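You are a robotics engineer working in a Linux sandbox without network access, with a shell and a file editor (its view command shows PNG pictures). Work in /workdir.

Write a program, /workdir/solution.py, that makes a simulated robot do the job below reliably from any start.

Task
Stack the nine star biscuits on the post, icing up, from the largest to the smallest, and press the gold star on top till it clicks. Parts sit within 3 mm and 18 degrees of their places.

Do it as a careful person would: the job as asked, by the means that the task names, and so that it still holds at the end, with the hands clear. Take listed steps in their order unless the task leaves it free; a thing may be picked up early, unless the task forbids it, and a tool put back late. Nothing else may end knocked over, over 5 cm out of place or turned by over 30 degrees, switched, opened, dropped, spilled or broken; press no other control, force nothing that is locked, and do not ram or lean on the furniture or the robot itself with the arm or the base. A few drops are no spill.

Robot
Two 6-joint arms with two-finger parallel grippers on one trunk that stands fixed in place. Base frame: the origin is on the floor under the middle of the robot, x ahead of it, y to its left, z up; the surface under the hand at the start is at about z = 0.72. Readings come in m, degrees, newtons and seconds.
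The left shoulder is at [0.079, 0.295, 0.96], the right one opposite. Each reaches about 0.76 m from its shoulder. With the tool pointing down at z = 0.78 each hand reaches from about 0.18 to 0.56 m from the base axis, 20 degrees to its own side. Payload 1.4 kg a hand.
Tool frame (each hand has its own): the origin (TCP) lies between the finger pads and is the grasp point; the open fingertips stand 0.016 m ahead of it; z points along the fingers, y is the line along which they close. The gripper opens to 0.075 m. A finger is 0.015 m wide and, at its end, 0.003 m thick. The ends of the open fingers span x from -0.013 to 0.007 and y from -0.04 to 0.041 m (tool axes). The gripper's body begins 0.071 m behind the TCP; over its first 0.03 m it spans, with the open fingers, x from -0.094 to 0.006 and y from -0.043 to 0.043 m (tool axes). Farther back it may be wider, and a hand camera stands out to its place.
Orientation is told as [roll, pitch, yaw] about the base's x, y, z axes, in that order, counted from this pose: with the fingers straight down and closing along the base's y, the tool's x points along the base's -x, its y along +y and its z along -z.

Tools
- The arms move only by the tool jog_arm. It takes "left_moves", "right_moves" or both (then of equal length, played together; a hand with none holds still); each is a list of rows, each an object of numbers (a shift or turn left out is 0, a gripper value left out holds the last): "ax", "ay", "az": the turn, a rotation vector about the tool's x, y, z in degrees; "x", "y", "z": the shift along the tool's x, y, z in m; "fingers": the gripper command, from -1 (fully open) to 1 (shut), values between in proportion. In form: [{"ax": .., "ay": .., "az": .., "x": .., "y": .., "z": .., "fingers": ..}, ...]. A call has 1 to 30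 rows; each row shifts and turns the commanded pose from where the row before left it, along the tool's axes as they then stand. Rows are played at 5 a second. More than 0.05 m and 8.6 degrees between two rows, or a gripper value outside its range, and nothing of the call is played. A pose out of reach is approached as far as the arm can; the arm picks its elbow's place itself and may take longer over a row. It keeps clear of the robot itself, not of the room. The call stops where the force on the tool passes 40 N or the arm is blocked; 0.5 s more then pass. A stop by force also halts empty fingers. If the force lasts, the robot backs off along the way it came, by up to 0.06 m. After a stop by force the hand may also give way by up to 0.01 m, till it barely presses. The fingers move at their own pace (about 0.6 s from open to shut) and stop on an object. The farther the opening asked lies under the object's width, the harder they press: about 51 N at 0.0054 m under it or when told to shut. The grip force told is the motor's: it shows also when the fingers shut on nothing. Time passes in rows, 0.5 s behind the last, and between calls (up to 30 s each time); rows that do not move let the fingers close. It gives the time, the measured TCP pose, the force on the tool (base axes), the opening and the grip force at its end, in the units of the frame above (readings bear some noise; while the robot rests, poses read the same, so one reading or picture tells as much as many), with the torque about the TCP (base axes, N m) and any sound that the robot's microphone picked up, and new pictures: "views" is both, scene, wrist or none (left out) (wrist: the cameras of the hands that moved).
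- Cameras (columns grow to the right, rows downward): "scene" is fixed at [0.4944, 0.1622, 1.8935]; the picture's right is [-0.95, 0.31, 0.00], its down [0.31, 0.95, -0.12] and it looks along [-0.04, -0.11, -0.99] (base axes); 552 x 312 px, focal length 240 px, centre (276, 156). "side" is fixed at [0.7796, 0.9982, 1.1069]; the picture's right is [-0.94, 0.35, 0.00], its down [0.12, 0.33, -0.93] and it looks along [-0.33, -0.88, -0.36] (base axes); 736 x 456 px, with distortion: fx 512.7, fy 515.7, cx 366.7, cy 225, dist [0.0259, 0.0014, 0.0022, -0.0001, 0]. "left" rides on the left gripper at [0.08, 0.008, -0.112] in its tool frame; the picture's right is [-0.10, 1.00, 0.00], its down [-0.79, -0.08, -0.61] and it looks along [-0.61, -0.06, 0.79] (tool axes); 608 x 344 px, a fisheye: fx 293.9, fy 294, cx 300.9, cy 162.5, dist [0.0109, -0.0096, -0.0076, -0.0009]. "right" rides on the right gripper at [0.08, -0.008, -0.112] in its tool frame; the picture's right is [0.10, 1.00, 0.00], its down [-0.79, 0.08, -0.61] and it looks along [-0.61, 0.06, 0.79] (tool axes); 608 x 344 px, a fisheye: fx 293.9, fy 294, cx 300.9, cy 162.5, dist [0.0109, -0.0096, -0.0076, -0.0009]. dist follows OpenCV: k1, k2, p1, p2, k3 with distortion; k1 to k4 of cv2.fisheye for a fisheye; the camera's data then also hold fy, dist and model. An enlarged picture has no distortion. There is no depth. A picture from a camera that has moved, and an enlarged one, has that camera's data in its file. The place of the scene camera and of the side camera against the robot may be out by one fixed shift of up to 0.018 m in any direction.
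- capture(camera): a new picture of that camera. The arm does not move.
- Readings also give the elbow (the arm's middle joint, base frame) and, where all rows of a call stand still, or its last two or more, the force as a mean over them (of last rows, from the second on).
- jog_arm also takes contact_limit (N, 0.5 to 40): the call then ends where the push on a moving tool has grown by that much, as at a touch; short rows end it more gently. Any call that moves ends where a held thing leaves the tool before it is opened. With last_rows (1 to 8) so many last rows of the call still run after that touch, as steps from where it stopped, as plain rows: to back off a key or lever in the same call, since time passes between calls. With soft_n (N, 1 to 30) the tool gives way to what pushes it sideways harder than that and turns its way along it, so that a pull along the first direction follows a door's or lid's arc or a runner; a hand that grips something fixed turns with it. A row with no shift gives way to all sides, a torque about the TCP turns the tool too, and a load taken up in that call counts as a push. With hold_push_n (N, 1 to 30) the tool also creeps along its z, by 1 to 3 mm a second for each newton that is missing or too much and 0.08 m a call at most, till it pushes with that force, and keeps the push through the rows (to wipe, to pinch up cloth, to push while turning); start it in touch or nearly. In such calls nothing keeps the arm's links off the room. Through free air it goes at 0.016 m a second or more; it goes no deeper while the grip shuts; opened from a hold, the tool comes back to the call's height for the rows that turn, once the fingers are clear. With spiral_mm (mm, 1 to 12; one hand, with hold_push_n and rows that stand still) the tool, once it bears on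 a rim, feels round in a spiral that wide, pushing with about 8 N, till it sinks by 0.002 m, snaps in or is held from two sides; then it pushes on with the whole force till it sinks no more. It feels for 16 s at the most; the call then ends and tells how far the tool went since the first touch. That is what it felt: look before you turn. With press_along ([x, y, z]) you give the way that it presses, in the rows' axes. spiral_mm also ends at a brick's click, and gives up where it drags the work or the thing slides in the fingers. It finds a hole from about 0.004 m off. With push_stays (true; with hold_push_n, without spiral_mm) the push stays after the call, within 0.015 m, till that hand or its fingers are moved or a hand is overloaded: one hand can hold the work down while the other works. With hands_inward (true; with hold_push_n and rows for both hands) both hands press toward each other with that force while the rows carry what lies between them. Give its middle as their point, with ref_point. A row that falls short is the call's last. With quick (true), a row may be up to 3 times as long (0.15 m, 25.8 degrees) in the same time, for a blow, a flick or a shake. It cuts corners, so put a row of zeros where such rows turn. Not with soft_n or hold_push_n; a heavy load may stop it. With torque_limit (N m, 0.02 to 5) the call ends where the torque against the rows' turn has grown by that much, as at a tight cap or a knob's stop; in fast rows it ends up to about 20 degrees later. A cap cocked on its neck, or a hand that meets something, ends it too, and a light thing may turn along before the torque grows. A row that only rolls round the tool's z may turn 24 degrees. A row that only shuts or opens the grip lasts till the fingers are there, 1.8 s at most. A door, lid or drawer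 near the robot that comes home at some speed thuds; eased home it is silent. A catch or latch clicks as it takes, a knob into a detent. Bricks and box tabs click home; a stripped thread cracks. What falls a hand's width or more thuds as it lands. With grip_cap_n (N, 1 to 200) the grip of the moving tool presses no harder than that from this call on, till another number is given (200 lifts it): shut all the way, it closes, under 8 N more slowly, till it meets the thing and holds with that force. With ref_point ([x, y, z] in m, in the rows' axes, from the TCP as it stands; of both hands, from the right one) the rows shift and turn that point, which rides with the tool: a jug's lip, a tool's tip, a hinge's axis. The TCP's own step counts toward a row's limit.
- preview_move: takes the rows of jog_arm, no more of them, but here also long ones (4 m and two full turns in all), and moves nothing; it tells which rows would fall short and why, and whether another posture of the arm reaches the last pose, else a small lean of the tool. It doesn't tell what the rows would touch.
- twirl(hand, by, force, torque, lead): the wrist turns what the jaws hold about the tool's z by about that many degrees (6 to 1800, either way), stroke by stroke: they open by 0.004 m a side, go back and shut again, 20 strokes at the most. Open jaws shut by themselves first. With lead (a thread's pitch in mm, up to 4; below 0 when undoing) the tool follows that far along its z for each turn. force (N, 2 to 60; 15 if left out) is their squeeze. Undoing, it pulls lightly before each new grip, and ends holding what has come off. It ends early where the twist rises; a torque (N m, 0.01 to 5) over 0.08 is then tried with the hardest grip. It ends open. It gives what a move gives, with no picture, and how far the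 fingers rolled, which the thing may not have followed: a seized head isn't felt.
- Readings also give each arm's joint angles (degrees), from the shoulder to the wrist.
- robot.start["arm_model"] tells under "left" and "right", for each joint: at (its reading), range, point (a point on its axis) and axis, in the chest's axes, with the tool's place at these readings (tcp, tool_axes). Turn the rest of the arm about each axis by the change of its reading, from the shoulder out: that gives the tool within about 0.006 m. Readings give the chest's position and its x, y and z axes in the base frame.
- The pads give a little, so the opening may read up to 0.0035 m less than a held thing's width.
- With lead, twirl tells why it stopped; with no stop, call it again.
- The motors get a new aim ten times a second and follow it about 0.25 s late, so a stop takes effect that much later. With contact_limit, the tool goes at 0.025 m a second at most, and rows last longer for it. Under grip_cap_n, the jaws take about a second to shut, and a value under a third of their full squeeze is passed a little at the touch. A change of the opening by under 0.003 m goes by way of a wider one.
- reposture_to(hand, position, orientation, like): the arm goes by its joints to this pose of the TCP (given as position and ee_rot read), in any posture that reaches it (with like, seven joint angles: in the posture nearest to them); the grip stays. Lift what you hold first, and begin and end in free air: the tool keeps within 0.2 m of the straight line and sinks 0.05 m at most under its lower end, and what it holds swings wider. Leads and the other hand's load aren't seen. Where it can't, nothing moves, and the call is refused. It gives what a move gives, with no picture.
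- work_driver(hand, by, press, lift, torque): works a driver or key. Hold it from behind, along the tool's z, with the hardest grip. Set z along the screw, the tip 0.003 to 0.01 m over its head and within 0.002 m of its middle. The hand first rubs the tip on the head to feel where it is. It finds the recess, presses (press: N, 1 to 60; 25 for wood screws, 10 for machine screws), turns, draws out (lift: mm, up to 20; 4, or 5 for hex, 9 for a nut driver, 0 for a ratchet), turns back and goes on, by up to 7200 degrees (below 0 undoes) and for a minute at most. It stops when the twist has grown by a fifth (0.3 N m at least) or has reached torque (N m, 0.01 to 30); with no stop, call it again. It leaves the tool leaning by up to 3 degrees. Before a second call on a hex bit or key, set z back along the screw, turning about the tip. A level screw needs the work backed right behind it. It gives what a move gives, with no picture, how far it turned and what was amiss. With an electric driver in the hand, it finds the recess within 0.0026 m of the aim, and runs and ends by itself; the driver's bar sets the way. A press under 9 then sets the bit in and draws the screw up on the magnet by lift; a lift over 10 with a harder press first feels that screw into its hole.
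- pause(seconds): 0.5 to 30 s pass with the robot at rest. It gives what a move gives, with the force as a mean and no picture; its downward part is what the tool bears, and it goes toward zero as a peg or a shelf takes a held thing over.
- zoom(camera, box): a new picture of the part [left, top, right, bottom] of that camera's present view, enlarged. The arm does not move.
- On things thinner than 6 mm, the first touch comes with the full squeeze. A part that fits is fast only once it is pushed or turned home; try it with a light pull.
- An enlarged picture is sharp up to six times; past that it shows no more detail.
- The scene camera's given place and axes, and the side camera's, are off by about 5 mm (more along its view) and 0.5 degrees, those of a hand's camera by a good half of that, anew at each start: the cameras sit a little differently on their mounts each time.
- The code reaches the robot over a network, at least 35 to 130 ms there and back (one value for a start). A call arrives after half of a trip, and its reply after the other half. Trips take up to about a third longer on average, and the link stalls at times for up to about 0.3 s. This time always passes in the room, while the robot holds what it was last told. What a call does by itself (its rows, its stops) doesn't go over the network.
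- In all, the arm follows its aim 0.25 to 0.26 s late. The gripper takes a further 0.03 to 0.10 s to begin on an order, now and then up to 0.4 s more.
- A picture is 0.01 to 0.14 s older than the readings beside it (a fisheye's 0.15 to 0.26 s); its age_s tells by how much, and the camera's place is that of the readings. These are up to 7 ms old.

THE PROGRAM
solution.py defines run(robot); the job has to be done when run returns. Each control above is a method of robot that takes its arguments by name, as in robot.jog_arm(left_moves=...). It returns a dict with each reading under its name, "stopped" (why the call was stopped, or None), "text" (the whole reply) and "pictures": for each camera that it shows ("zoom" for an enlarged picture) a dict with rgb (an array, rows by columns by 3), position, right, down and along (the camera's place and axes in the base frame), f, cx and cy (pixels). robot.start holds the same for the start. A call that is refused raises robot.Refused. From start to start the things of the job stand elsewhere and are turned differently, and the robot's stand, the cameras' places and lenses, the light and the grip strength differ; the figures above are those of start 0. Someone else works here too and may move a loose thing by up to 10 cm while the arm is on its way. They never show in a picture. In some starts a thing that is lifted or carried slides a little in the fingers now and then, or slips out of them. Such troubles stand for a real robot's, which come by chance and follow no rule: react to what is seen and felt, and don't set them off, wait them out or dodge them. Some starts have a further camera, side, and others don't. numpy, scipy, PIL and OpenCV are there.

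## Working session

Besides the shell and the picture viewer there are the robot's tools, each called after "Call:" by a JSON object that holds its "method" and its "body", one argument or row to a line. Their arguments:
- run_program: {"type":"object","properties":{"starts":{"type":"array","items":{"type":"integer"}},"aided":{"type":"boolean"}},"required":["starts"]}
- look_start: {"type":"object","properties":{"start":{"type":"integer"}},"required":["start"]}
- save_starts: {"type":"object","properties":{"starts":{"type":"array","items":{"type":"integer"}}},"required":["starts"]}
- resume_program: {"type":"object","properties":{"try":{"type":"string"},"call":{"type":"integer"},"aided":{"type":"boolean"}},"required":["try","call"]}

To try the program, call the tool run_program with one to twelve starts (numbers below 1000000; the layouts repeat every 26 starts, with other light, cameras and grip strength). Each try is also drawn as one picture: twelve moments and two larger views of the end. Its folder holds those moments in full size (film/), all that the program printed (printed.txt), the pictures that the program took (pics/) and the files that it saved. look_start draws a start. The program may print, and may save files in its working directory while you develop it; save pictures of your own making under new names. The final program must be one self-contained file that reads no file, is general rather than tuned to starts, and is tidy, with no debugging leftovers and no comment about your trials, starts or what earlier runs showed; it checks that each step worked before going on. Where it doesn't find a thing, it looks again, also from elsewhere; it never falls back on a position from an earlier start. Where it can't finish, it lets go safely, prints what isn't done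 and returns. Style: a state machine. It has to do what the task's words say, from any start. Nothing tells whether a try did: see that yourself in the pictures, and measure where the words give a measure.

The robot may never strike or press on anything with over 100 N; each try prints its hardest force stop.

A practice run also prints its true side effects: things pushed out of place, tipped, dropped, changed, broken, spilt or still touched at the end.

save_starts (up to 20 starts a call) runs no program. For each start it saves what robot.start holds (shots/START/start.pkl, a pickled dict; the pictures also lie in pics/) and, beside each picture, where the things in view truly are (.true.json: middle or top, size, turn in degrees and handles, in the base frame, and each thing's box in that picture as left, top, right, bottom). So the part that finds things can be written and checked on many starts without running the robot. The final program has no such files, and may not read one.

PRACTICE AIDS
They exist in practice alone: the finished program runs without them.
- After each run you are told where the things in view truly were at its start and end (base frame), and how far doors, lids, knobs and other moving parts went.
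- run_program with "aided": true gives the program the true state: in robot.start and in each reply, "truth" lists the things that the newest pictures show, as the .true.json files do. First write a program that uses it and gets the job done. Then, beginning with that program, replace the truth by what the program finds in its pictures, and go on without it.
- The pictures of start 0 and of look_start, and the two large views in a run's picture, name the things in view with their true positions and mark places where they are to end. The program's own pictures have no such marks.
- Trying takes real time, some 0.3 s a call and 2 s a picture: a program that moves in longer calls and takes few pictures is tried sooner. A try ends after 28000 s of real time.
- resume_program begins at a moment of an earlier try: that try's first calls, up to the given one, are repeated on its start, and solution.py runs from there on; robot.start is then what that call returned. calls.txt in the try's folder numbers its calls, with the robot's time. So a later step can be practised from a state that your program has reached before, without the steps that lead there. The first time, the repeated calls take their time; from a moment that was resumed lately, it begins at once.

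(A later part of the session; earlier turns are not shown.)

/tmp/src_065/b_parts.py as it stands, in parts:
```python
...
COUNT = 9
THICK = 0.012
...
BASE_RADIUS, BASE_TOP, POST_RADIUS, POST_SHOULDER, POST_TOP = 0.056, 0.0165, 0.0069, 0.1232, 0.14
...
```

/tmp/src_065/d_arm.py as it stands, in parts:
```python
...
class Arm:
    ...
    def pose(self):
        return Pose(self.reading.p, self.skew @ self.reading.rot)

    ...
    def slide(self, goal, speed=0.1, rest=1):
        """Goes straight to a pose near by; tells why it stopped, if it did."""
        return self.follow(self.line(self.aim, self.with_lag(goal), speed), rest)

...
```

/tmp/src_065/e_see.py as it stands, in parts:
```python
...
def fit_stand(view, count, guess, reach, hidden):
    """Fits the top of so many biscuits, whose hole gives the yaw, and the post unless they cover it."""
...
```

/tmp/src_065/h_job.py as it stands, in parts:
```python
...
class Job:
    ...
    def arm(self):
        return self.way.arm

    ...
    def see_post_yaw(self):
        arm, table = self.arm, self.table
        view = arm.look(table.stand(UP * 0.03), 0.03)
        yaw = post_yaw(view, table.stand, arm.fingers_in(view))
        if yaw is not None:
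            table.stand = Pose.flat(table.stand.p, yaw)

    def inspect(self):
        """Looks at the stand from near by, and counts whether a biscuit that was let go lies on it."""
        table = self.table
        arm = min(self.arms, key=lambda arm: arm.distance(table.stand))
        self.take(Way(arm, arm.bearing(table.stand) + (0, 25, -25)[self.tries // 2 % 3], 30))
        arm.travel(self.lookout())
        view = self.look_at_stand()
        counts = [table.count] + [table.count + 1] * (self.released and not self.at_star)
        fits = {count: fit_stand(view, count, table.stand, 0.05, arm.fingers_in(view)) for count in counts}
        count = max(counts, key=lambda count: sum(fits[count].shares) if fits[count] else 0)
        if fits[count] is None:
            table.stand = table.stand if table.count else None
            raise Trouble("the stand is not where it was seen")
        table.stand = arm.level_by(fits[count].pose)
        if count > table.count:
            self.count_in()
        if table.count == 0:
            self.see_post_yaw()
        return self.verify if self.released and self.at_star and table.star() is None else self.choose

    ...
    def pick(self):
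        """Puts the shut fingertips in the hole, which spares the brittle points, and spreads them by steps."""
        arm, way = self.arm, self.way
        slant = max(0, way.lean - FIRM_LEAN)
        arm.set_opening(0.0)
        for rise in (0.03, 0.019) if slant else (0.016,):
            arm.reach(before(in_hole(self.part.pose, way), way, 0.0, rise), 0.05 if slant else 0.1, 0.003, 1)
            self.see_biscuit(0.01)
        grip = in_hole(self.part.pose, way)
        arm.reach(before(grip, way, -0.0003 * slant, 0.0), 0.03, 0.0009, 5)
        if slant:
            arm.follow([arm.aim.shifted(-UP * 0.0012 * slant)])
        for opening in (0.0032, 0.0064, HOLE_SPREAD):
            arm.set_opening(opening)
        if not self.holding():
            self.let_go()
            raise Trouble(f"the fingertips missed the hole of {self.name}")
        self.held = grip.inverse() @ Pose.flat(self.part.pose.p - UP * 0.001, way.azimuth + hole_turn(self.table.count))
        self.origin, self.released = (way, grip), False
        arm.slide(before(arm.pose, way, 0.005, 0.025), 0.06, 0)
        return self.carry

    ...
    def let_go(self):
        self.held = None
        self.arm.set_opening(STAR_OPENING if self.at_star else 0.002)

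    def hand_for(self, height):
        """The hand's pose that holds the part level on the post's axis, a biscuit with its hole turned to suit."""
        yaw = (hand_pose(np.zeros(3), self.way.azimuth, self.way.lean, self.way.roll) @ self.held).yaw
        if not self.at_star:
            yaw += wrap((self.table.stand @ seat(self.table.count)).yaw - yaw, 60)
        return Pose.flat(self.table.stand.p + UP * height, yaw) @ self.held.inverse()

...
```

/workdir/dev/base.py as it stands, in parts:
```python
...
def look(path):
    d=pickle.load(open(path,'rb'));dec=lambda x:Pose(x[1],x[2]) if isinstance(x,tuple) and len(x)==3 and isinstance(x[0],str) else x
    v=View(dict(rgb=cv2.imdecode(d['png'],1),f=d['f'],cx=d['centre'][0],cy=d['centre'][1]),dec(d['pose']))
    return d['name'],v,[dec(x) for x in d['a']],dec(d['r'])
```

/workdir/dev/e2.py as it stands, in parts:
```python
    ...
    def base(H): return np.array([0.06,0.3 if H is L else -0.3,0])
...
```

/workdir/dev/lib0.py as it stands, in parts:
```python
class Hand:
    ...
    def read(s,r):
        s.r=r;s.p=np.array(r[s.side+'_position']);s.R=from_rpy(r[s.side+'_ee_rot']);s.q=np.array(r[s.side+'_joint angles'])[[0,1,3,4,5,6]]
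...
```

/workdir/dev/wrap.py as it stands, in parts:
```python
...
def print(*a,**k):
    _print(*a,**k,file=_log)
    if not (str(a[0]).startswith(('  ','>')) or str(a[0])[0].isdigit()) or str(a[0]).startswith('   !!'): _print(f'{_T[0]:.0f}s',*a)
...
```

```bash
cd /workdir && cat dev/mont.py; ls runs/065_start132/pics | grep png | tr '\n' ' '
```

```text
import cv2,sys,numpy as np
def mont(files,cols,out,scale=1,labels=None):
    ims=[cv2.imread(f) if isinstance(f,str) else f for f in files]
    h=max(i.shape[0] for i in ims); w=max(i.shape[1] for i in ims)
    rows=(len(ims)+cols-1)//cols
    M=np.zeros((rows*h,cols*w,3),np.uint8)
    for k,i in enumerate(ims):
        i=i.copy()
        if labels: cv2.putText(i,str(labels[k]),(3,14),0,0.5,(0,255,255),1)
        M[k//cols*h:k//cols*h+i.shape[0],k%cols*w:k%cols*w+i.shape[1]]=i
    if scale!=1: M=cv2.resize(M,None,fx=scale,fy=scale,interpolation=cv2.INTER_AREA if scale<1 else cv2.INTER_CUBIC)
    cv2.imwrite(out,M)
if __name__=='__main__':
    import os
    mont(sys.argv[4:],int(sys.argv[2]),sys.argv[1],float(sys.argv[3]),[os.path.basename(f)[:-4] for f in sys.argv[4:]])
000_left.png 000_right.png 000_scene.png 000_side.png 003_zoom.png 008_zoom.png 011_scene.png 012_zoom.png 013_zoom.png 014_zoom.png 015_zoom.png 016_zoom.png 017_zoom.png 018_zoom.png 021_zoom.png 022_zoom.png 024_zoom.png 029_zoom.png 043_zoom.png 045_zoom.png 047_zoom.png 052_zoom.png 056_zoom.png 060_zoom.png 073_zoom.png 075_zoom.png 079_zoom.png 083_zoom.png 092_zoom.png 094_zoom.png 098_zoom.png 108_zoom.png 111_zoom.png 115_zoom.png 121_zoom.png 126_zoom.png 130_zoom.png 137_zoom.png 148_zoom.png 151_zoom.png 162_zoom.png 172_zoom.png 175_zoom.png 183_zoom.png 187_zoom.png 218_scene.png 219_zoom.png 220_zoom.png 221_zoom.png 222_zoom.png 223_zoom.png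 224_zoom.png 225_zoom.png 227_zoom.png 230_zoom.png 234_zoom.png 240_zoom.png 256_zoom.png 260_zoom.png 263_zoom.png 275_zoom.png 278_zoom.png 281_zoom.png 286_zoom.png 290_zoom.png 308_zoom.png 311_zoom.png 314_zoom.png 320_zoom.png 326_zoom.png 344_zoom.png 346_zoom.png 350_zoom.png 356_zoom.png 380_zoom.png 382_zoom.png 385_zoom.png 387_zoom.png 395_scene.png 396_zoom.png 397_zoom.png 398_zoom.png 399_zoom.png 400_zoom.png 401_zoom.png 403_zoom.png 407_zoom.png 410_zoom.png 414_zoom.png 417_zoom.png 421_scene.png 422_zoom.png 423_zoom.png 424_zoom.png 425_zoom.png 426_zoom.png 427_zoom.png 429_zoom.png 433_zoom.png 439_scene.png 440_zoom.png 441_zoom.png 442_zoom.png 443_zoom.png 444_zoom.png 445_zoom.png 447_zoom.png 451_zoom.png 454_zoom.png 458_zoom.png 461_zoom.png 465_scene.png 466_zoom.png 467_zoom.png 468_zoom.png 469_zoom.png 470_zoom.png 471_zoom.png 473_zoom.png 476_zoom.png 480_scene.png 481_zoom.png 482_zoom.png 483_zoom.png 484_zoom.png 485_zoom.png 486_zoom.png 488_zoom.png 492_zoom.png 
```

```bash
cd /workdir/runs/065_start132/pics && python ../../../dev/mont.py /tmp/m.png 4 0.62 326_zoom.png 344_zoom.png 346_zoom.png 350_zoom.png 356_zoom.png 380_zoom.png 382_zoom.png 385_zoom.png 387_zoom.png 396_zoom.png 403_zoom.png 407_zoom.png; sed -n 325,356p ../calls.txt | cut -c1-200 | tr '\n' ';'
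```

```text
325 417.8 s jog_arm;326 418.8 s jog_arm;327 419.6 s jog_arm;328 420.5 s jog_arm;329 421.3 s jog_arm;330 422.3 s jog_arm;331 423.1 s jog_arm;332 424.3 s jog_arm;333 425.2 s jog_arm;334 426.0 s jog_arm;335 427.0 s jog_arm;336 427.8 s jog_arm;337 429.0 s jog_arm;338 435.1 s jog_arm;339 435.2 s zoom;340 438.9 s jog_arm;341 438.9 s zoom;342 440.7 s jog_arm;343 441.7 s jog_arm;344 441.8 s zoom;345 443.0 s jog_arm;346 443.1 s zoom;347 444.5 s jog_arm;348 445.5 s jog_arm;349 446.5 s jog_arm;350 447.6 s jog_arm;351 448.8 s jog_arm;352 450.4 s jog_arm;353 456.3 s jog_arm;354 456.4 s capture;355 456.5 s zoom;356 456.7 s zoom;
```

View /tmp/m.png

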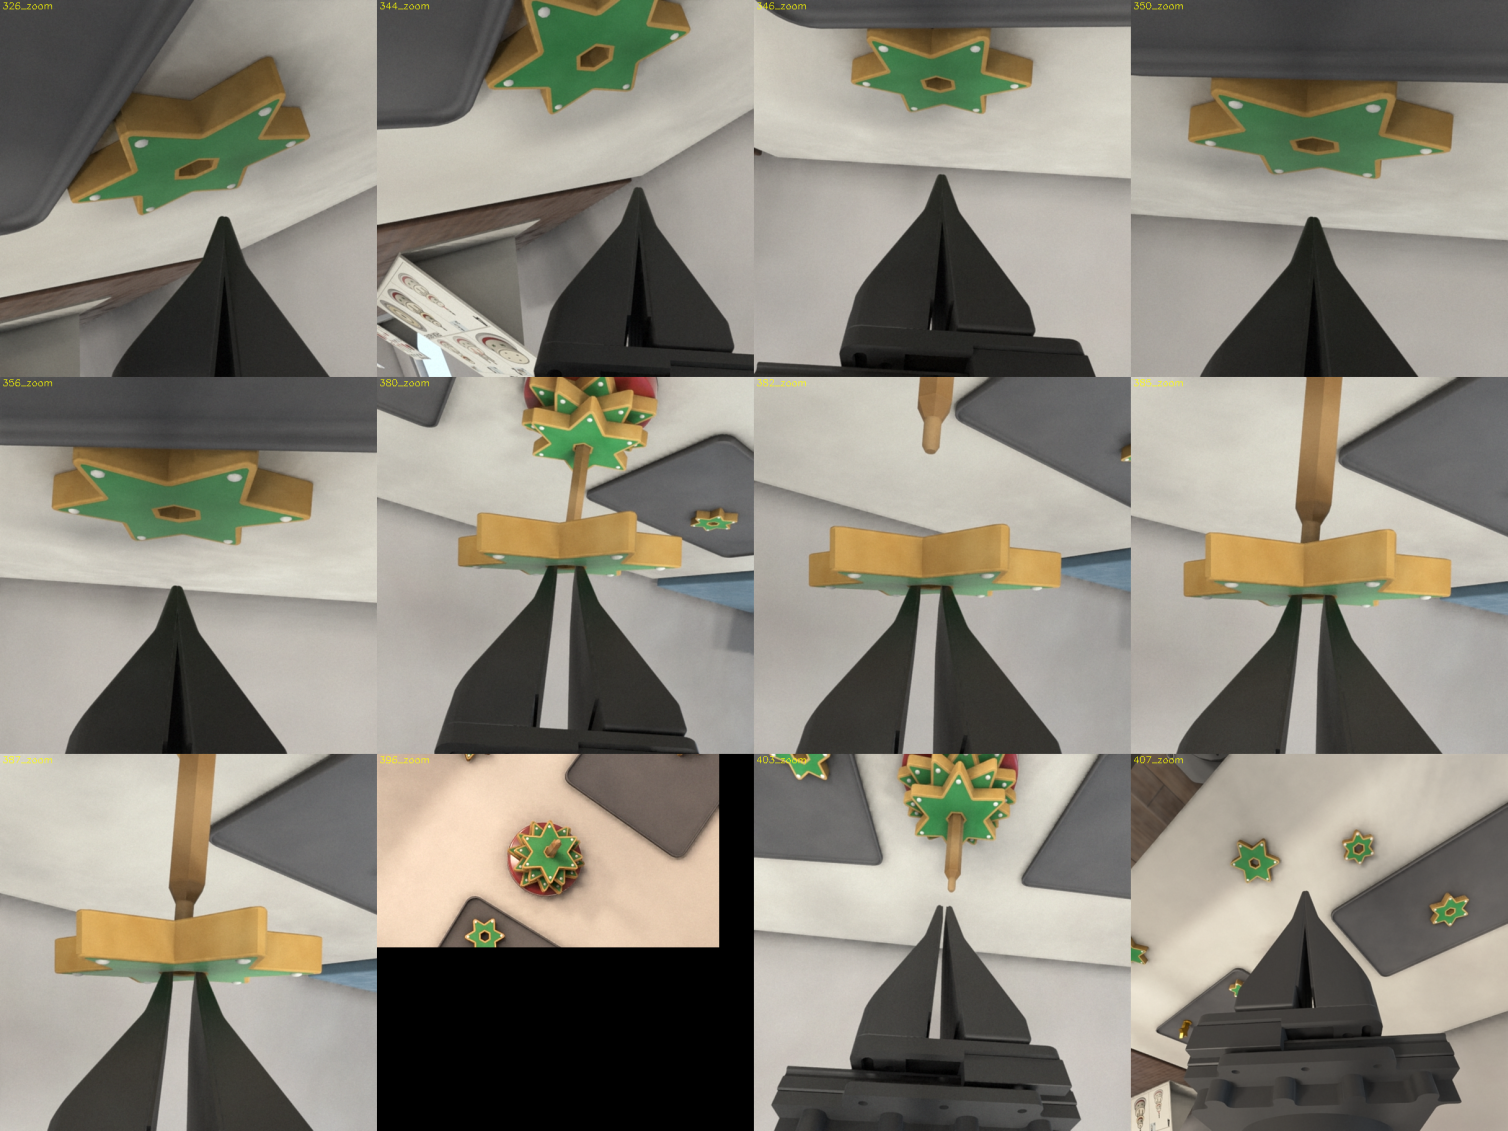

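```bash
cd /workdir && grep -n "released" src/*.py; cat dev/base.py; grep -n "def fit_stand" -A32 src/e_see.py; cat dev/x_stuck.py; ls runs | grep -E "start(8|34|60|86|112|138)$"; nproc
```

```text
src/h_job.py:20:        self.released = False   # it was let go on the post and has yet to be seen there
src/h_job.py:118:        counts = [table.count] + [table.count + 1] * (self.released and not self.at_star)
src/h_job.py:129:        return self.verify if self.released and self.at_star and table.star() is None else self.choose
src/h_job.py:220:        self.origin, self.released = (way, grip), False
src/h_job.py:289:        self.released = True
src/h_job.py:308:        table.shunned, self.released, self.tries, self.pulls, self.losses = [], False, 0, 0, 0
src/h_job.py:339:        self.held, self.origin, self.released = between_pads(self.part.pose, hand), (way, hand), False
src/h_job.py:374:        self.released = True
import glob,pickle,json,sys,time
for f in sorted(glob.glob('/workdir/src/[a-z]_*.py')): exec(compile(open(f).read(),f,'exec'))
from PIL import Image
np.set_printoptions(precision=1,suppress=True,linewidth=220)
def start(n): return pickle.load(open(f'/workdir/shots/{n}/start.pkl','rb'))
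def truth(n):
    T={}
    for f in glob.glob(f'/workdir/shots/{n}/pics/*.true.json'):
        d=json.load(open(f));d=d if isinstance(d,list) else d['things']
        for t in d: T[(t['name'],tuple(t['centre']))]=t
    T=list(T.values())
    B=sorted([t for t in T if 'iced' in t['name']],key=lambda t:-max(t['size'][:2]))
    one=lambda s:([t for t in T if s in t['name']]+[None])[0]
    return B,one('stand'),one('finial'),[t for t in T if 'sheet' in t['name']]
def picture(run,n,name='zoom'):
    f=glob.glob(f'/workdir/runs/{run}_*/pics/{n:03d}_{name}.json')[0];d=json.load(open(f));d['rgb']=np.array(Image.open(f[:-4]+'png').convert('RGB'));return d
def draw(view,items):
    im=view.rgb[...,::-1].copy()
    for o,pose,col in items:
        for a in view.project(pose(o(view,pose)[0])): cv2.circle(im,(int(a[0]),int(a[1])),1,col,-1)
    return im
sys.path.insert(0,'/workdir/dev');from mont import mont
class Obj: pass
def look(path):
    d=pickle.load(open(path,'rb'));dec=lambda x:Pose(x[1],x[2]) if isinstance(x,tuple) and len(x)==3 and isinstance(x[0],str) else x
    v=View(dict(rgb=cv2.imdecode(d['png'],1),f=d['f'],cx=d['centre'][0],cy=d['centre'][1]),dec(d['pose']))
    return d['name'],v,[dec(x) for x in d['a']],dec(d['r'])
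50:def fit_stand(view, count, guess, reach, hidden):
51-    """Fits the top of so many biscuits, whose hole gives the yaw, and the post unless they cover it."""
52-    top = Pose(UP * stack_top(count)) if count == 0 else seat(count - 1)
53-    post = (silhouette(post_shape(top.p[2]), 200), view.colours.baked, 2.0)
54-    if count == 0:
55-        main, polygon, turns = (silhouette(BASE_SHAPE), view.colours.red, 0.3), ring(BASE_RADIUS, 0.0, 48), [0]
56-    else:
57-        main, polygon, turns = icing_part(view, count - 1, top), icing_star(count - 1), SIXTHS
58-
59-    def fit_from(start):
60-        sway = (*LOOSE[:5], 10 if count else 0.01)
61-        rough = fit(view, [main], start, sway, COARSE, hidden)
62-        return fit(view, [main] + [post] * (count < COUNT), rough.pose, sway, (16, *FINE), hidden, start)
63-
64-    found = fit_from(guess)
65-    for rise in RISES:
66-        if not found.holds(0.8, 150):
67-            start = scan(view, main[1], polygon, (guess @ top).shifted(UP * rise), reach, turns, hidden)
68-            found = best_of([found, fit_from(start @ top.inverse())])
69-    return found if found.holds(0.6, 100) and (count == COUNT or found.shares[1] > 0.25) else None
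70-
71-
72-def find_stand(view, count, guess, reach, hidden):
73-    found = fit_stand(view, count, guess, reach, hidden)
74-    return found and found.pose
75-
76-
77-def find_pin(view, count, stand, hidden):
78-    """Corrects a good guess of the stand from the top of the post, which tells little of its distance."""
79-    top = Pose(UP * POST_TOP)
80-    pieces = [top.inverse()(piece) for piece in post_shape(max(stack_top(count) + 0.003, 0.09))]
81-    parts = [(silhouette(pieces, 300), view.colours.baked, 2.0)]
82-    guess = stand @ top


def tell(J,label):
    T=J.robot.capture(camera=J.arm.side)['truth']
    near=lambda s:min([t for t in T if s in t['name']],key=lambda t:length(np.array(t['centre'])-J.part.pose.p),default=None)
    f=lambda t:t and (t['centre'],t['yaw'],t['tilt'],t['foot_top_z'])
    a=J.arm
    print(f'> {label} open {a.opening*1000:.1f} F',np.array(a.reply[a.side+'_wrist_force']),'M',a.reply[a.side+'_moment'],'lag',(a.aim.p-a.reading.p)*1000,f'{a.aim.angle_to(a.reading):.1f}',f(near('iced')),f(near('sheet')))
def about(pose,point,turn): return Pose(point,spin(turn))@pose.shifted(-point)
def goto_biscuit(robot,rank=5):
    J=Job(Counted(robot));J.prepare();J.survey();J.inspect()
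    J.table.biscuits=[p for p in J.table.biscuits if p.rank>rank-0.5];J.table.count=rank
    s=J.choose()
    while s!=J.pick: s=s()
    return J
def grip(J,spread=HOLE_SPREAD):
    arm, way = J.arm, J.way
    arm.set_opening(0.0)
    arm.reach(before(in_hole(J.part.pose, way), way, 0.0, 0.016), 0.1, 0.003, 1)
    J.see_biscuit(0.02)
    g = in_hole(J.part.pose, way)
    arm.reach(g, 0.03, 0.0009, 5)
    arm.set_opening(spread)
    return g
def resumed(robot,run):
    st={'arm_model':{'left': {'at': [25.08, 5.35, 0.0, 93.98, 80.61, 90.17, 24.91], 'range': [[-148.0, 173.0], [-88.0, 118.0], [0.0, 0.0], [2.0, 175.0], [-88.0, 88.0], [2.0, 178.0], [-118.0, 118.0]], 'point': [[0.06, 0.3, -0.0409], [0.0781, 0.2915, 0.0], [0.0781, 0.2915, 0.0], [0.1004, 0.2811, 0.2629], [0.3281, 0.1745, 0.2824], [0.364, 0.1577, 0.2084], [0.3283, 0.1745, 0.1731]], 'axis': [[0.0, 0.0, -1.0], [0.4239, 0.9057, 0.0], [0.0, 0.0, 0.0], [0.4239, 0.9057, 0.0], [0.4239, 0.9057, 0.0], [0.9057, -0.4239, 0.0012], [-0.0024, -0.0022, 1.0]], 'slides': [False, False, False, False, False, False, False], 'tcp': [0.2846, 0.1749, 0.042], 'tool_axes': [[-1.0, 0.0029, -0.0023], [0.0029, 1.0, 0.0022], [0.0024, 0.0022, -1.0]]}, 'right': {'at': [-27.97, 24.94, 0.0, 82.6, 72.01, 90.67, -27.87], 'range': [[-148.0, 173.0], [-88.0, 118.0], [0.0, 0.0], [2.0, 175.0], [-88.0, 88.0], [2.0, 178.0], [-118.0, 118.0]], 'point': [[0.06, -0.3, -0.0409], [0.0777, -0.3094, 0.0], [0.0777, -0.3094, 0.0], [0.176, -0.3616, 0.2394], [0.3983, -0.4796, 0.2227], [0.4337, -0.4984, 0.149], [0.3988, -0.4804, 0.1134]], 'axis': [[0.0, 0.0, 1.0], [0.469, 0.8832, 0.0], [0.0, 0.0, 0.0], [0.469, 0.8832, 0.0], [0.469, 0.8832, 0.0], [-0.8832, 0.469, -0.0078], [0.0014, -0.014, -0.9999]], 'slides': [False, False, False, False, False, False, False], 'tcp': [0.355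, -0.4822, -0.0176], 'tool_axes': [[-1.0, 0.0018, -0.0015], [0.0018, 0.9999, -0.014], [0.0014, -0.014, -0.9999]]}}};pics={}
    for c in ('left','right'):
        r=robot.capture(camera=c);pics[c]=r['pictures'][c]
    st.update({k:v for k,v in robot.pause(seconds=0.5).items() if k!='pictures'});st['pictures']=pics
    class R:
        start=st;Refused=robot.Refused
        def __getattr__(s,n): return getattr(robot,n)
    return R()
027_start60
028_start60
029_start60
030_start60
031_start60
033_start60
034_start60
035_start60
036_start60
037_start60
038_start60
039_start86
053_start8
055_start112
065_start138
2
```

```bash
cd /workdir && python - <<'E'
import re
p='src/h_job.py';s=open(p).read()
s=s.replace("self.released = False   # it was let go on the post and has yet to be seen there","self.placed = False     # it may have gone on the post and has yet to be seen there")
s=s.replace("""        arm, table = self.arm, self.table
        arm.slide(self.hand_for(POST_TOP + THICK + 0.01 + 0.6""","""        arm, table, self.placed = self.arm, self.table, True
        arm.slide(self.hand_for(POST_TOP + THICK + 0.01 + 0.6""")
s=s.replace("""        self.let_go()
        self.released = True
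        return self.check""","""        self.let_go()
        return self.check""")
s=s.replace("self.released","self.placed")
s=s.replace("counts whether a biscuit that was let go lies on it.","counts whether a biscuit that was brought there lies on it.")
open(p,'w').write(s)
E
grep -n "placed" src/*.py
cat > /tmp/cnt.py <<'E'
exec(open('/workdir/dev/base.py').read())
import random
fs=glob.glob('/workdir/runs/057_*/look_*.pkl');random.seed(1);random.shuffle(fs)
n=0;worst=[]
t0=time.time()
for f in fs:
    d=pickle.load(open(f,'rb'))
    if d['name']!='fit_stand' or d['r'] is None: continue
    name,v,a,r=look(f)
    count,guess,reach,hidden=a
    if reach!=0.015: continue
    sc={}
    for c in (count-1,count,count+1):
        if 0<=c<=COUNT:
            x=fit_stand(v,c,guess,0.05,hidden);sc[c-count]=(round(sum(x.shares),2),round(x.shares[0],2),round((x.pose.p[2]-guess.p[2])*1000)) if x else (0,)
    m=sc[0][0]-max(s[0] for k,s in sc.items() if k)
    worst.append((round(m,2),count,sc));n+=1
    if time.time()-t0>100: break
worst.sort(key=lambda w:w[0]);print(n)
for w in worst[:14]: print(w)
E
python /tmp/cnt.py 2>&1 | sed 's/np.float64//g'
```

```text
src/c_vision.py:203:            placed = pose(points)
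src/c_vision.py:204:            pixels = view.project(placed)
src/c_vision.py:206:            slopes = np.column_stack([((view.project(placed + 1e-5 * axis) - pixels) * normals).sum(axis=1) / 1e-5
src/c_vision.py:208:            slopes = np.c_[slopes, np.cross(placed - pose.p, slopes), owners]
src/h_job.py:20:        self.placed = False     # it may have gone on the post and has yet to be seen there
src/h_job.py:118:        counts = [table.count] + [table.count + 1] * (self.placed and not self.at_star)
src/h_job.py:129:        return self.verify if self.placed and self.at_star and table.star() is None else self.choose
src/h_job.py:220:        self.origin, self.placed = (way, grip), False
src/h_job.py:270:        arm, table, self.placed = self.arm, self.table, True
src/h_job.py:307:        table.shunned, self.placed, self.tries, self.pulls, self.losses = [], False, 0, 0, 0
src/h_job.py:338:        self.held, self.origin, self.placed = between_pads(self.part.pose, hand), (way, hand), False
src/h_job.py:373:        self.placed = True
90
((0.14), 2, {-1: ((1.53), (0.78), -1), 0: ((1.67), (0.86), 0), 1: ((1.47), (0.81), 2)})
((0.16), 2, {-1: ((1.58), (0.8), -2), 0: ((1.74), (0.86), -2), 1: ((1.48), (0.81), 1)})
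((0.17), 2, {-1: ((1.57), (0.78), -2), 0: ((1.74), (0.85), -2), 1: ((1.48), (0.81), 0)})
((0.18), 1, {-1: (0,), 0: ((1.65), (0.84), -3), 1: ((1.47), (0.79), -2)})
((0.19), 1, {-1: (0,), 0: ((1.71), (0.85), -2), 1: ((1.52), (0.8), 0)})
((0.19), 2, {-1: ((1.55), (0.77), 0), 0: ((1.74), (0.85), 1), 1: ((1.48), (0.81), 2)})
((0.19), 2, {-1: ((1.55), (0.77), -2), 0: ((1.74), (0.85), -1), 1: ((1.49), (0.81), 1)})
((0.2), 2, {-1: ((1.53), (0.76), -2), 0: ((1.73), (0.85), -1), 1: ((1.48), (0.81), 1)})
((0.2), 3, {-1: ((1.44), (0.71), -2), 0: ((1.64), (0.8), -1), 1: ((1.36), (0.76), 0)})
((0.2), 1, {-1: (0,), 0: ((1.67), (0.83), -2), 1: ((1.47), (0.81), -1)})
((0.2), 2, {-1: ((1.53), (0.77), -1), 0: ((1.73), (0.85), -1), 1: ((1.48), (0.81), 0)})
((0.2), 2, {-1: ((1.54), (0.77), -2), 0: ((1.74), (0.86), -1), 1: ((1.48), (0.81), 1)})
((0.21), 1, {-1: (0,), 0: ((1.73), (0.84), -2), 1: ((1.52), (0.8), -1)})
((0.21), 1, {-1: (0,), 0: ((1.72), (0.84), -2), 1: ((1.51), (0.81), -1)})
```

```bash
cd /workdir && for r in 027 028 029 030 031 033 034 035 036 037 038; do echo "== $r"; tail -n +1 runs/${r}_start60/solution.py | awk '/^def run\(robot\)/{c=""} {c=c"\n"$0} END{print c}' | cut -c1-220 | head -30; grep -a '^>' runs/${r}_start60/log.txt 2>/dev/null| cut -c1-200 | tail -5; done 2>&1 | head -230
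```

```text
== 027

def run(robot):
    try: Job(Counted(robot)).run();print('end',_T[0],CALLS[0])
    finally: pickle.dump((MOVES,{k:v for k,v in robot.start.items() if k!='pictures'}),open('moves.pkl','wb'))
== 028

def run(robot):
    J=goto_biscuit(robot);a=J.arm
    g=grip(J);tell(J,'gripped');base=a.aim;c=J.part.pose.p-UP*0.003
    def lift(label,h=0.016,wait=1):
        a.follow(a.line(a.aim,base.shifted(UP*h),0.03),wait);tell(J,label)
    def back(): a.follow(a.line(a.aim,base,0.03),1)
    lift('lift');a.follow([],60);tell(J,'12 s later');back()
    for t in (15,-15,30,-30):
        a.follow(a.line(a.aim,about(base,c,UP*t).shifted(UP*0.004),0.05),3);tell(J,f'twist {t}')
    back();lift('lift');back()
    a.set_opening(0.014);tell(J,'harder')
    for t in (20,-20):
        a.follow(a.line(a.aim,about(base,c,UP*t).shifted(UP*0.004),0.05),3);tell(J,f'twist {t}')
    back();lift('lift');back()
    for name,ax in (('pitch',np.cross(UP,heading(J.way.azimuth))),('roll',heading(J.way.azimuth))):
        for t in (10,-10):
            a.follow(a.line(a.aim,about(base,c,ax*t).shifted(UP*0.004),0.05),3);tell(J,f'{name} {t}')
        back();lift('lift');back()
    a.set_opening(0.002);lift('off',0.05)
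> lift open 14.0 F [-0.1  0.3 -1.5] M [0.01, -0.04, 0.02] lag [0.7 0.  1.7] 0.2 ([0.37, 0.483, 0.731], 49.0, 0, [0.725, 0.737]) ([0.494, 0.452, 0.724], -71.0, 0, [0.72, 0.729])
> roll 10 open 14.0 F [-1.5 -0.1  1.1] M [0.03, -0.05, 0.02] lag [-3.6 -2.1 -4.4] 1.4 ([0.371, 0.483, 0.731], 49.0, 0, [0.725, 0.737]) ([0.495, 0.453, 0.724], -71.0, 0, [0.72, 0.729])
> roll -10 open 14.0 F [-0.5 -0.5  0.2] M [0.01, 0.04, 0.01] lag [-4.4 -3.  -3.4] 1.1 ([0.371, 0.483, 0.731], 49.0, 0, [0.725, 0.737]) ([0.495, 0.453, 0.724], -71.0, 0, [0.72, 0.729])
> lift open 14.0 F [1.1 0.3 0.6] M [0.01, 0.0, 0.02] lag [ 0.8 -0.6  1.1] 0.2 ([0.371, 0.483, 0.731], 49.0, 0, [0.725, 0.737]) ([0.495, 0.452, 0.724], -71.0, 0, [0.72, 0.729])
> off open 2.0 F [ 0.7 -0.3 -0.3] M [0.01, -0.02, 0.02] lag [2.7 1.2 2.2] 0.3 ([0.371, 0.484, 0.731], 49.0, 0, [0.725, 0.737]) ([0.495, 0.453, 0.724], -71.0, 0, [0.72, 0.729])
== 029

def run(robot):
    J=goto_biscuit(robot);a=J.arm
    a.set_opening(0.0)
    way=Way(a,35,20)
    for az,r in ((199,0.024),(139,0.024),(259,0.024),(199,0.024)):
        a.travel(before(hand_pose(J.part.pose.p,way.azimuth,way.lean),way,0.0,0.04));J.see_biscuit(0.03)
        g=hand_pose(J.part.pose.p+r*heading(az),way.azimuth,way.lean)
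        a.reach(g.shifted(UP*0.006),0.04,0.001,4)
        for i in range(12):
            a.slide(Pose(np.r_[g.p[:2],a.pose.p[2]-0.006],g.rot),0.03)
            if i%3==2: tell(J,f'press {az} {i} z {(a.pose.p[2]-g.p[2])*1000:.1f}')
            if a.reply['left_wrist_force'][2]>20: break
        a.relax();a.slide(a.pose.shifted(UP*0.03));tell(J,'up')
> press 199 2 z 0.9 open 0.0 F [1.1 0.  2.2] M [-0.06, 0.01, -0.02] lag [-4.4 -2.7 -5.6] 1.0 ([0.369, 0.481, 0.73], 49.0, 0, [0.724, 0.736]) ([0.493, 0.451, 0.724], -71.0, 0, [0.72, 0.729])
> press 199 5 z 1.3 open 0.0 F [-0.2 -0.2 -1.3] M [-0.03, -0.02, 0.0] lag [0. 0. 0.] 0.0 ([0.369, 0.481, 0.73], 49.0, 0, [0.724, 0.736]) ([0.493, 0.451, 0.724], -71.0, 0, [0.72, 0.729])
> press 199 8 z 1.4 open 0.0 F [-0.4 -0.4 -0.1] M [0.01, 0.01, 0.0] lag [0. 0. 0.] 0.0 ([0.369, 0.481, 0.73], 49.0, 0, [0.724, 0.736]) ([0.493, 0.451, 0.724], -71.0, 0, [0.72, 0.729])
> press 199 11 z -0.4 open 0.0 F [-0.9  0.3 10.8] M [-0.04, 0.04, 0.01] lag [-18.8 -11.  -16.2] 4.5 ([0.369, 0.481, 0.73], 49.0, 0, [0.724, 0.736]) ([0.493, 0.451, 0.724], -71.0, 0, [0.72, 0.729])
> up open 0.0 F [-0.1  0.7 -0.3] M [0.01, 0.0, 0.01] lag [4.1 1.7 3.3] 1.0 ([0.369, 0.481, 0.73], 49.0, 0, [0.724, 0.736]) ([0.493, 0.451, 0.724], -71.0, 0, [0.72, 0.729])
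== 030

def run(robot):
    J=goto_biscuit(robot);a=J.arm;b=J.arms[1]
    b.set_opening(0.0)
    P=np.array([0.436,0.322,0.724]);w=Way(b,b.bearing(Pose(P)),50);gb=hand_pose(P,w.azimuth,w.lean)
    print('> solve',b.solve(gb))
    b.travel(before(gb,w,0.02,0.05))
    g=grip(J);tell(J,'gripped');base=a.aim
    def hold(n):
        for i in range(n):
            b.slide(Pose(np.r_[gb.p[:2],b.pose.p[2]-0.006],gb.rot),0.03)
        print('> right',(b.pose.p-gb.p)*1000,'F',b.reply['right_wrist_force'],'lag',(b.aim.p-b.reading.p)*1000,b.joints)
    b.reach(gb.shifted(UP*0.012),0.05,0.003,2);hold(7)
    for k in range(4):
        for i in range(3):
            a.slide(Pose(np.r_[g.p[:2],a.pose.p[2]+0.005],g.rot),0.03);tell(J,f'lift {(a.pose.p[2]-g.p[2])*1000:.1f}')
            if a.pose.p[2]-g.p[2]>0.008: break
        hold(3);tell(J,f'held {(a.pose.p[2]-g.p[2])*1000:.1f}')
    b.relax();tell(J,'relaxed');b.slide(before(b.pose,w,0.03,0.05))
    a.slide(g,0.03);a.set_opening(0.002);a.slide(g.shifted(UP*0.05));tell(J,'end')
> solve None
== 031

def run(robot):
    J=goto_biscuit(robot);a=J.arm
    for k in range(4):
        g=grip(J);tell(J,'gripped')
        for i in range(3): a.slide(g.shifted(UP*0.012),0.03)
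        tell(J,'lifted')
        for i in range(5):
            a.note(robot.pause(seconds=30));tell(J,f'{k} {i*30+30}s')
            if not J.holding(): break
        a.reach(g,0.02,0.001,3);a.set_opening(0.002);a.slide(g.shifted(UP*0.03));tell(J,'down');J.see_biscuit(0.03)
> lifted open 6.8 F [-0.6 -0.8 -1.3] M [0.01, 0.03, 0.01] lag [12.7  4.7  7.5] 3.3 ([0.361, 0.473, 0.739], 49.0, 2, [0.731, 0.747]) ([0.486, 0.443, 0.728], -71.0, 2, [0.72, 0.736])
> 3 30s open 7.0 F [-0.8  0.  -0.6] M [-0.04, 0.03, -0.01] lag [12.4  4.5  7.5] 3.3 ([0.362, 0.473, 0.738], 49.0, 2, [0.731, 0.746]) ([0.486, 0.443, 0.728], -71.0, 2, [0.72, 0.735])
> 3 60s open 7.2 F [ 0.7 -0.2 -2.1] M [0.0, 0.01, 0.02] lag [12.2  4.2  7.5] 3.2 ([0.362, 0.473, 0.738], 49.0, 2, [0.731, 0.745]) ([0.486, 0.443, 0.727], -71.0, 1, [0.72, 0.735])
> 3 90s open 10.0 F [ 0.1  1.1 -0.9] M [0.04, 0.0, -0.02] lag [4.1 1.  2.5] 1.0 ([0.362, 0.474, 0.732], 49.0, 1, [0.726, 0.739]) ([0.487, 0.444, 0.724], -71.0, 0, [0.72, 0.729])
> down open 1.8 F [-0.9 -0.5 -0.1] M [-0.02, -0.03, 0.0] lag [-1.1  0.2  0.5] 0.2 ([0.36, 0.473, 0.732], 49.0, 1, [0.726, 0.739]) ([0.484, 0.444, 0.724], -71.0, 0, [0.72, 0.729])
== 033

def run(robot):
    J=goto_biscuit(robot);a=J.arm;first=None
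    for k in range(28):
        g=grip(J);first=first or g
        home=Pose((*first.p[:2],g.p[2]),g.rot)
        for i in range(3): a.slide(home.shifted(UP*0.012),0.03)
        tell(J,f'{k} lifted')
        for i in range(3):
            a.note(robot.pause(seconds=30))
            if not J.holding() or a.aim.angle_to(a.reading)<2.2: break
        tell(J,f'{k} {i*30+30}s')
        if J.holding() and a.aim.angle_to(a.reading)<2.2:
            a.slide(home.shifted(UP*0.03),0.03);tell(J,'free?');break
        a.reach(home,0.02,0.001,3);a.set_opening(0.002);a.slide(g.shifted(UP*0.03));tell(J,'down');J.see_biscuit(0.03)
> 26 30s open 10.0 F [-0.3  0.5 -1.4] M [-0.03, 0.01, 0.02] lag [10.1  3.5  9.1] 2.0 ([0.364, 0.479, 0.732], 51.0, 1, [0.726, 0.739]) ([0.49, 0.454, 0.724], -69.0, 0, [0.72, 0.729])
> down open 2.0 F [ 0.1 -0.1  0.2] M [0.01, 0.0, 0.0] lag [ 1.7 -3.1  1.3] 0.2 ([0.364, 0.479, 0.732], 52.0, 1, [0.726, 0.739]) ([0.489, 0.454, 0.724], -68.0, 0, [0.72, 0.729])
> 27 lifted open 7.0 F [-0.5 -0.1 -1.2] M [-0.01, 0.03, 0.0] lag [17.7  6.4 11. ] 3.8 ([0.364, 0.479, 0.739], 51.0, 2, [0.732, 0.747]) ([0.49, 0.454, 0.728], -69.0, 2, [0.72, 0.736])
> 27 30s open 10.0 F [-0.8  0.2  0. ] M [-0.02, 0.04, 0.01] lag [10.9  3.5  7. ] 2.1 ([0.365, 0.479, 0.732], 51.0, 1, [0.726, 0.739]) ([0.491, 0.454, 0.724], -69.0, 0, [0.72, 0.729])
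> down open 2.0 F [-0.4  0.1  0. ] M [0.01, -0.01, -0.02] lag [ 2.3 -2.4  1.7] 0.8 ([0.365, 0.479, 0.732], 51.0, 1, [0.726, 0.739]) ([0.491, 0.453, 0.724], -69.0, 0, [0.72, 0.729])
== 034

def run(robot):
    J=goto_biscuit(robot);a=J.arm
    a.set_opening(0.0)
    way=Way(a,35,20)
    for az,r in ((139,0.027),):
        a.travel(before(hand_pose(J.part.pose.p,way.azimuth,way.lean),way,0.0,0.04));J.see_biscuit(0.03)
        g=hand_pose(J.part.pose.p+r*heading(az),way.azimuth,way.lean)
        a.reach(g.shifted(UP*0.006),0.04,0.001,4)
        for i in range(12):
            a.slide(Pose(np.r_[g.p[:2],a.pose.p[2]-0.006],g.rot),0.03)
            if a.reply['left_wrist_force'][2]>18: break
        for i in range(8):
            tell(J,f'press {az} {i*30}s at {(a.pose.p-g.p)*1000}')
            a.note(robot.pause(seconds=30))
        tell(J,f'press {az} end at {(a.pose.p-g.p)*1000}')
        a.relax();a.slide(a.pose.shifted(UP*0.03));tell(J,'up')
> press 139 150s at [ 7.3  4.3 -8.8] open 0.0 F [-1.  -0.8 16.6] M [0.0, -0.01, 0.01] lag [-33.9 -27.6 -29.5] 8.8 ([0.37, 0.478, 0.731], 50.0, 0, [0.725, 0.737]) ([0.495, 0.449, 0.724], -70.0, 0, [0.7
> press 139 180s at [ 7.7  4.2 -8.9] open 0.0 F [-0.6  0.  16.7] M [-0.03, 0.0, 0.0] lag [-34.3 -27.5 -29.4] 8.9 ([0.37, 0.478, 0.731], 50.0, 0, [0.724, 0.737]) ([0.495, 0.449, 0.724], -70.0, 0, [0.72
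> press 139 210s at [ 8.   4.2 -8.9] open 0.0 F [-1.6 -0.2 15.3] M [0.01, 0.02, 0.01] lag [-34.6 -27.5 -29.4] 8.9 ([0.371, 0.478, 0.731], 50.0, 0, [0.724, 0.737]) ([0.496, 0.449, 0.724], -70.0, 0, [0.
> press 139 end at [ 8.2  4.  -8.8] open 0.0 F [-1.1  0.6 15.3] M [-0.08, 0.0, 0.05] lag [-34.8 -27.3 -29.5] 9.0 ([0.371, 0.478, 0.73], 50.0, 0, [0.724, 0.737]) ([0.496, 0.449, 0.724], -70.0, 0, [0.72
> up open 0.0 F [-0.9 -0.9 -1.1] M [0.03, 0.01, 0.0] lag [3.8 0.8 2.9] 0.2 ([0.371, 0.478, 0.73], 50.0, 0, [0.724, 0.737]) ([0.496, 0.449, 0.724], -70.0, 0, [0.72, 0.729])
== 035

def run(robot):
    J=goto_biscuit(robot);a=J.arm;first=None
    for k in range(16):
        g=grip(J,0.0115);first=first or g
        home=Pose((*first.p[:2],g.p[2]),g.rot)
        for i in range(2): a.slide(g.shifted(UP*0.012),0.03)
        l0=a.aim.angle_to(a.reading);ops=[round(a.opening*1000,1)]
        for i in range(4):
            a.note(robot.pause(seconds=30));ops.append(round(a.opening*1000,1))
            if a.opening>0.0095 or a.aim.angle_to(a.reading)<1.5: break
        tell(J,f'{k} {i*30+30}s {l0:.1f} {ops}')
        if a.opening<0.0095 and a.aim.angle_to(a.reading)<1.5:
            a.slide(home.shifted(UP*0.03),0.03);tell(J,'free?');break
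        a.reach(home.shifted(UP*0.002),0.02,0.001,3);a.set_opening(0.002);a.slide(g.shifted(UP*0.03));tell(J,'down');J.see_biscuit(0.03)
> down open 2.0 F [ 0.2  1.1 -0.2] M [0.02, -0.04, -0.02] lag [-3.8 -1.3  1.1] 0.4 ([0.324, 0.445, 0.732], 51.0, 1, [0.725, 0.739]) ([0.45, 0.418, 0.724], -69.0, 0, [0.72, 0.729])
> 14 30s 2.2 [6.8, 11.0] open 11.0 F [-0.2 -0.5 -0.1] M [-0.01, 0.04, 0.01] lag [8.1 3.1 6.2] 2.1 ([0.32, 0.442, 0.732], 51.0, 1, [0.725, 0.739]) ([0.446, 0.416, 0.724], -69.0, 0, [0.72, 0.729])
> down open 2.0 F [ 0.9 -0.2 -0.3] M [-0.01, -0.02, 0.03] lag [-3.1  0.7 -0.2] 0.3 ([0.32, 0.442, 0.732], 51.0, 1, [0.725, 0.739]) ([0.446, 0.416, 0.724], -69.0, 0, [0.72, 0.729])
> 15 30s 1.7 [7.0, 11.0] open 11.0 F [ 0.6  0.7 -1.5] M [0.04, -0.03, -0.01] lag [5.2 2.8 4.6] 1.6 ([0.315, 0.44, 0.732], 51.0, 1, [0.726, 0.739]) ([0.441, 0.414, 0.724], -69.0, 0, [0.72, 0.729])
> down open 2.0 F [-0.7  0.1 -1.1] M [-0.03, 0.0, -0.01] lag [-2.6 -1.3  1. ] 0.1 ([0.315, 0.44, 0.732], 51.0, 1, [0.726, 0.739]) ([0.441, 0.414, 0.724], -69.0, 0, [0.72, 0.729])
== 036

def run(robot):
    robot=resumed(robot,'035_start60')
    J=goto_biscuit(robot);a=J.arm
    for k in range(8):
        g=grip(J,0.0115)
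        for i in range(2): a.slide(g.shifted(UP*0.012),0.03)
        l0=a.aim.angle_to(a.reading);ops=[round(a.opening*1000,1)]
        for i in range(20):
            a.note(robot.pause(seconds=2));ops.append(round(a.opening*1000,1))
            if a.opening>0.0095 or a.aim.angle_to(a.reading)<1.5: break
        tell(J,f'{k} {i*2+2}s {l0:.1f} {ops}')
        if a.opening<0.0095 and a.aim.angle_to(a.reading)<1.5:
            a.slide(g.shifted(UP*0.03),0.03);tell(J,'free?');break
        a.reach(g.shifted(UP*0.002),0.02,0.001,3);a.set_opening(0.002);a.slide(g.shifted(UP*0.03));J.see_biscuit(0.03)
== 037

def run(robot):
    robot=resumed(robot,'035_start60')
    J=goto_biscuit(robot);a=J.arm
    for k in range(8):
        g=grip(J,0.0115)
        for i in range(2): a.slide(g.shifted(UP*0.012),0.03)
        l0=a.aim.angle_to(a.reading);ops=[round(a.opening*1000,1)]
        for i in range(20):
            a.note(robot.pause(seconds=2));ops.append(round(a.opening*1000,1))
            if a.opening>0.0095 or a.aim.angle_to(a.reading)<1.5: break
        tell(J,f'{k} {i*2+2}s {l0:.1f} {ops}')
        if a.opening<0.0095 and a.aim.angle_to(a.reading)<1.5:
            a.slide(g.shifted(UP*0.03),0.03);tell(J,'free?');break
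        a.reach(g.shifted(UP*0.002),0.02,0.001,3);a.set_opening(0.002);a.slide(g.shifted(UP*0.03));J.see_biscuit(0.03)
> 3 26s 2.7 [6.8, 6.8, 7.0, 7.0, 7.0, 7.0, 7.0, 7.0, 7.0, 7.0, 7.0, 7.2, 7.2, 11.0] open 11.0 F [ 0.2 -0.8  0.3] M [0.0, 0.04, 0.01] lag [9.7 3.9 3.5] 1.9 ([0.295, 0.429, 0.732], 52.0, 1, [0.725, 0.73
> 4 28s 3.1 [6.8, 7.0, 7.0, 7.0, 7.0, 7.0, 7.0, 7.0, 7.0, 7.0, 7.2, 7.2, 7.2, 7.2, 11.0] open 11.0 F [ 0.1  0.6 -0.5] M [0.0, 0.01, 0.0] lag [5.9 2.7 0.7] 1.0 ([0.289, 0.426, 0.732], 52.0, 1, [0.726, 
> 5 40s 2.4 [7.0, 7.0, 7.0, 7.0, 7.0, 7.0, 7.2, 7.2, 7.2, 7.2, 7.2, 7.2, 7.2, 7.4, 7.4, 7.4, 7.4, 7.4, 7.6, 7.8, 8.0] open 8.0 F [ 0.7 -0.4 -2.5] M [0.02, 0.03, 0.03] lag [ 9.1  3.1 18.5] 2.3 ([0.281,
> 6 40s 2.5 [7.0, 7.0, 7.0, 7.0, 7.0, 7.0, 7.0, 7.0, 7.2, 7.2, 7.2, 7.2, 7.2, 7.2, 7.2, 7.4, 7.4, 7.4, 7.4, 7.4, 7.6] open 7.6 F [ 1.1  0.6 -2.1] M [0.02, 0.01, 0.01] lag [ 9.6  3.4 19. ] 2.4 ([0.283,
> 7 40s 2.1 [6.8, 7.0, 7.0, 7.0, 7.0, 7.0, 7.0, 7.0, 7.0, 7.0, 7.2, 7.2, 7.2, 7.2, 7.2, 7.4, 7.4, 7.4, 7.4, 7.4, 7.6] open 7.6 F [-0.2  0.  -2.3] M [0.01, 0.03, 0.0] lag [ 9.1  3.4 18.6] 2.1 ([0.283, 
== 038

def run(robot):
    robot=resumed(robot,'035_start60')
    J=goto_biscuit(robot);a=J.arm
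    g=grip(J,0.0115)
    for ang in (15,-15,0):
        a.slide(about(g,J.part.pose.p,UP*ang).shifted(UP*0.004),0.03,3);tell(J,f'twist {ang}')
    a.reach(g.shifted(UP*0.002),0.02,0.001,3);a.set_opening(0.002);a.slide(g.shifted(UP*0.03));J.see_biscuit(0.03)
    a.set_opening(0.0)
    way=Way(a,35,20)
    for az,r in ((201,0.027),(261,0.027),(141,0.027)):
        a.travel(before(hand_pose(J.part.pose.p,way.azimuth,way.lean),way,0.0,0.04));J.see_biscuit(0.03)
        g=hand_pose(J.part.pose.p+r*heading(az),way.azimuth,way.lean)
        a.reach(g.shifted(UP*0.006),0.04,0.001,4)
        for i in range(12):
            if a.slide(Pose(np.r_[g.p[:2],a.pose.p[2]-0.006],g.rot),0.03) or a.reply['left_wrist_force'][2]>15: break
        tell(J,f'press {az} {i}')
        a.note(robot.pause(seconds=10))
        a.relax();a.slide(a.pose.shifted(UP*0.03));tell(J,'up')
> up open 0.0 F [-0.4 -0.1 -1.5] M [-0.01, -0.05, 0.0] lag [3.5 0.2 2.2] 0.8 ([0.318, 0.44, 0.732], 47.0, 1, [0.725, 0.739]) ([0.442, 0.404, 0.724], -73.0, 0, [0.72, 0.729])
> press 261 4 open 0.0 F [-2.9 -3.8 19.8] M [-0.11, -0.05, -0.01] lag [-14.5   3.4 -13.8] 3.2 ([0.315, 0.441, 0.731], 47.0, 1, [0.724, 0.739]) ([0.439, 0.405, 0.724], -73.0, 0, [0.72, 0.729])
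> up open 0.0 F [ 0.2 -0.6 -0.9] M [0.04, 0.0, 0.0] lag [3.1 1.  3.9] 0.8 ([0.316, 0.442, 0.731], 47.0, 1, [0.724, 0.739]) ([0.439, 0.406, 0.724], -73.0, 0, [0.72, 0.729])
> press 141 11 open 0.0 F [ 0.3 -0.2 10.9] M [-0.02, -0.03, 0.0] lag [-91.5 -57.1 -67. ] 21.9 ([0.316, 0.442, 0.731], 46.0, 0, [0.724, 0.737]) ([0.44, 0.406, 0.724], -74.0, 0, [0.72, 0.729])
> up open 0.0 F [ 0.  -1.2 -1. ] M [0.02, 0.01, 0.03] lag [-36.5 -28.  -72.4] 15.4 ([0.316, 0.443, 0.731], 46.0, 1, [0.724, 0.737]) ([0.44, 0.406, 0.724], -74.0, 0, [0.72, 0.729])
```

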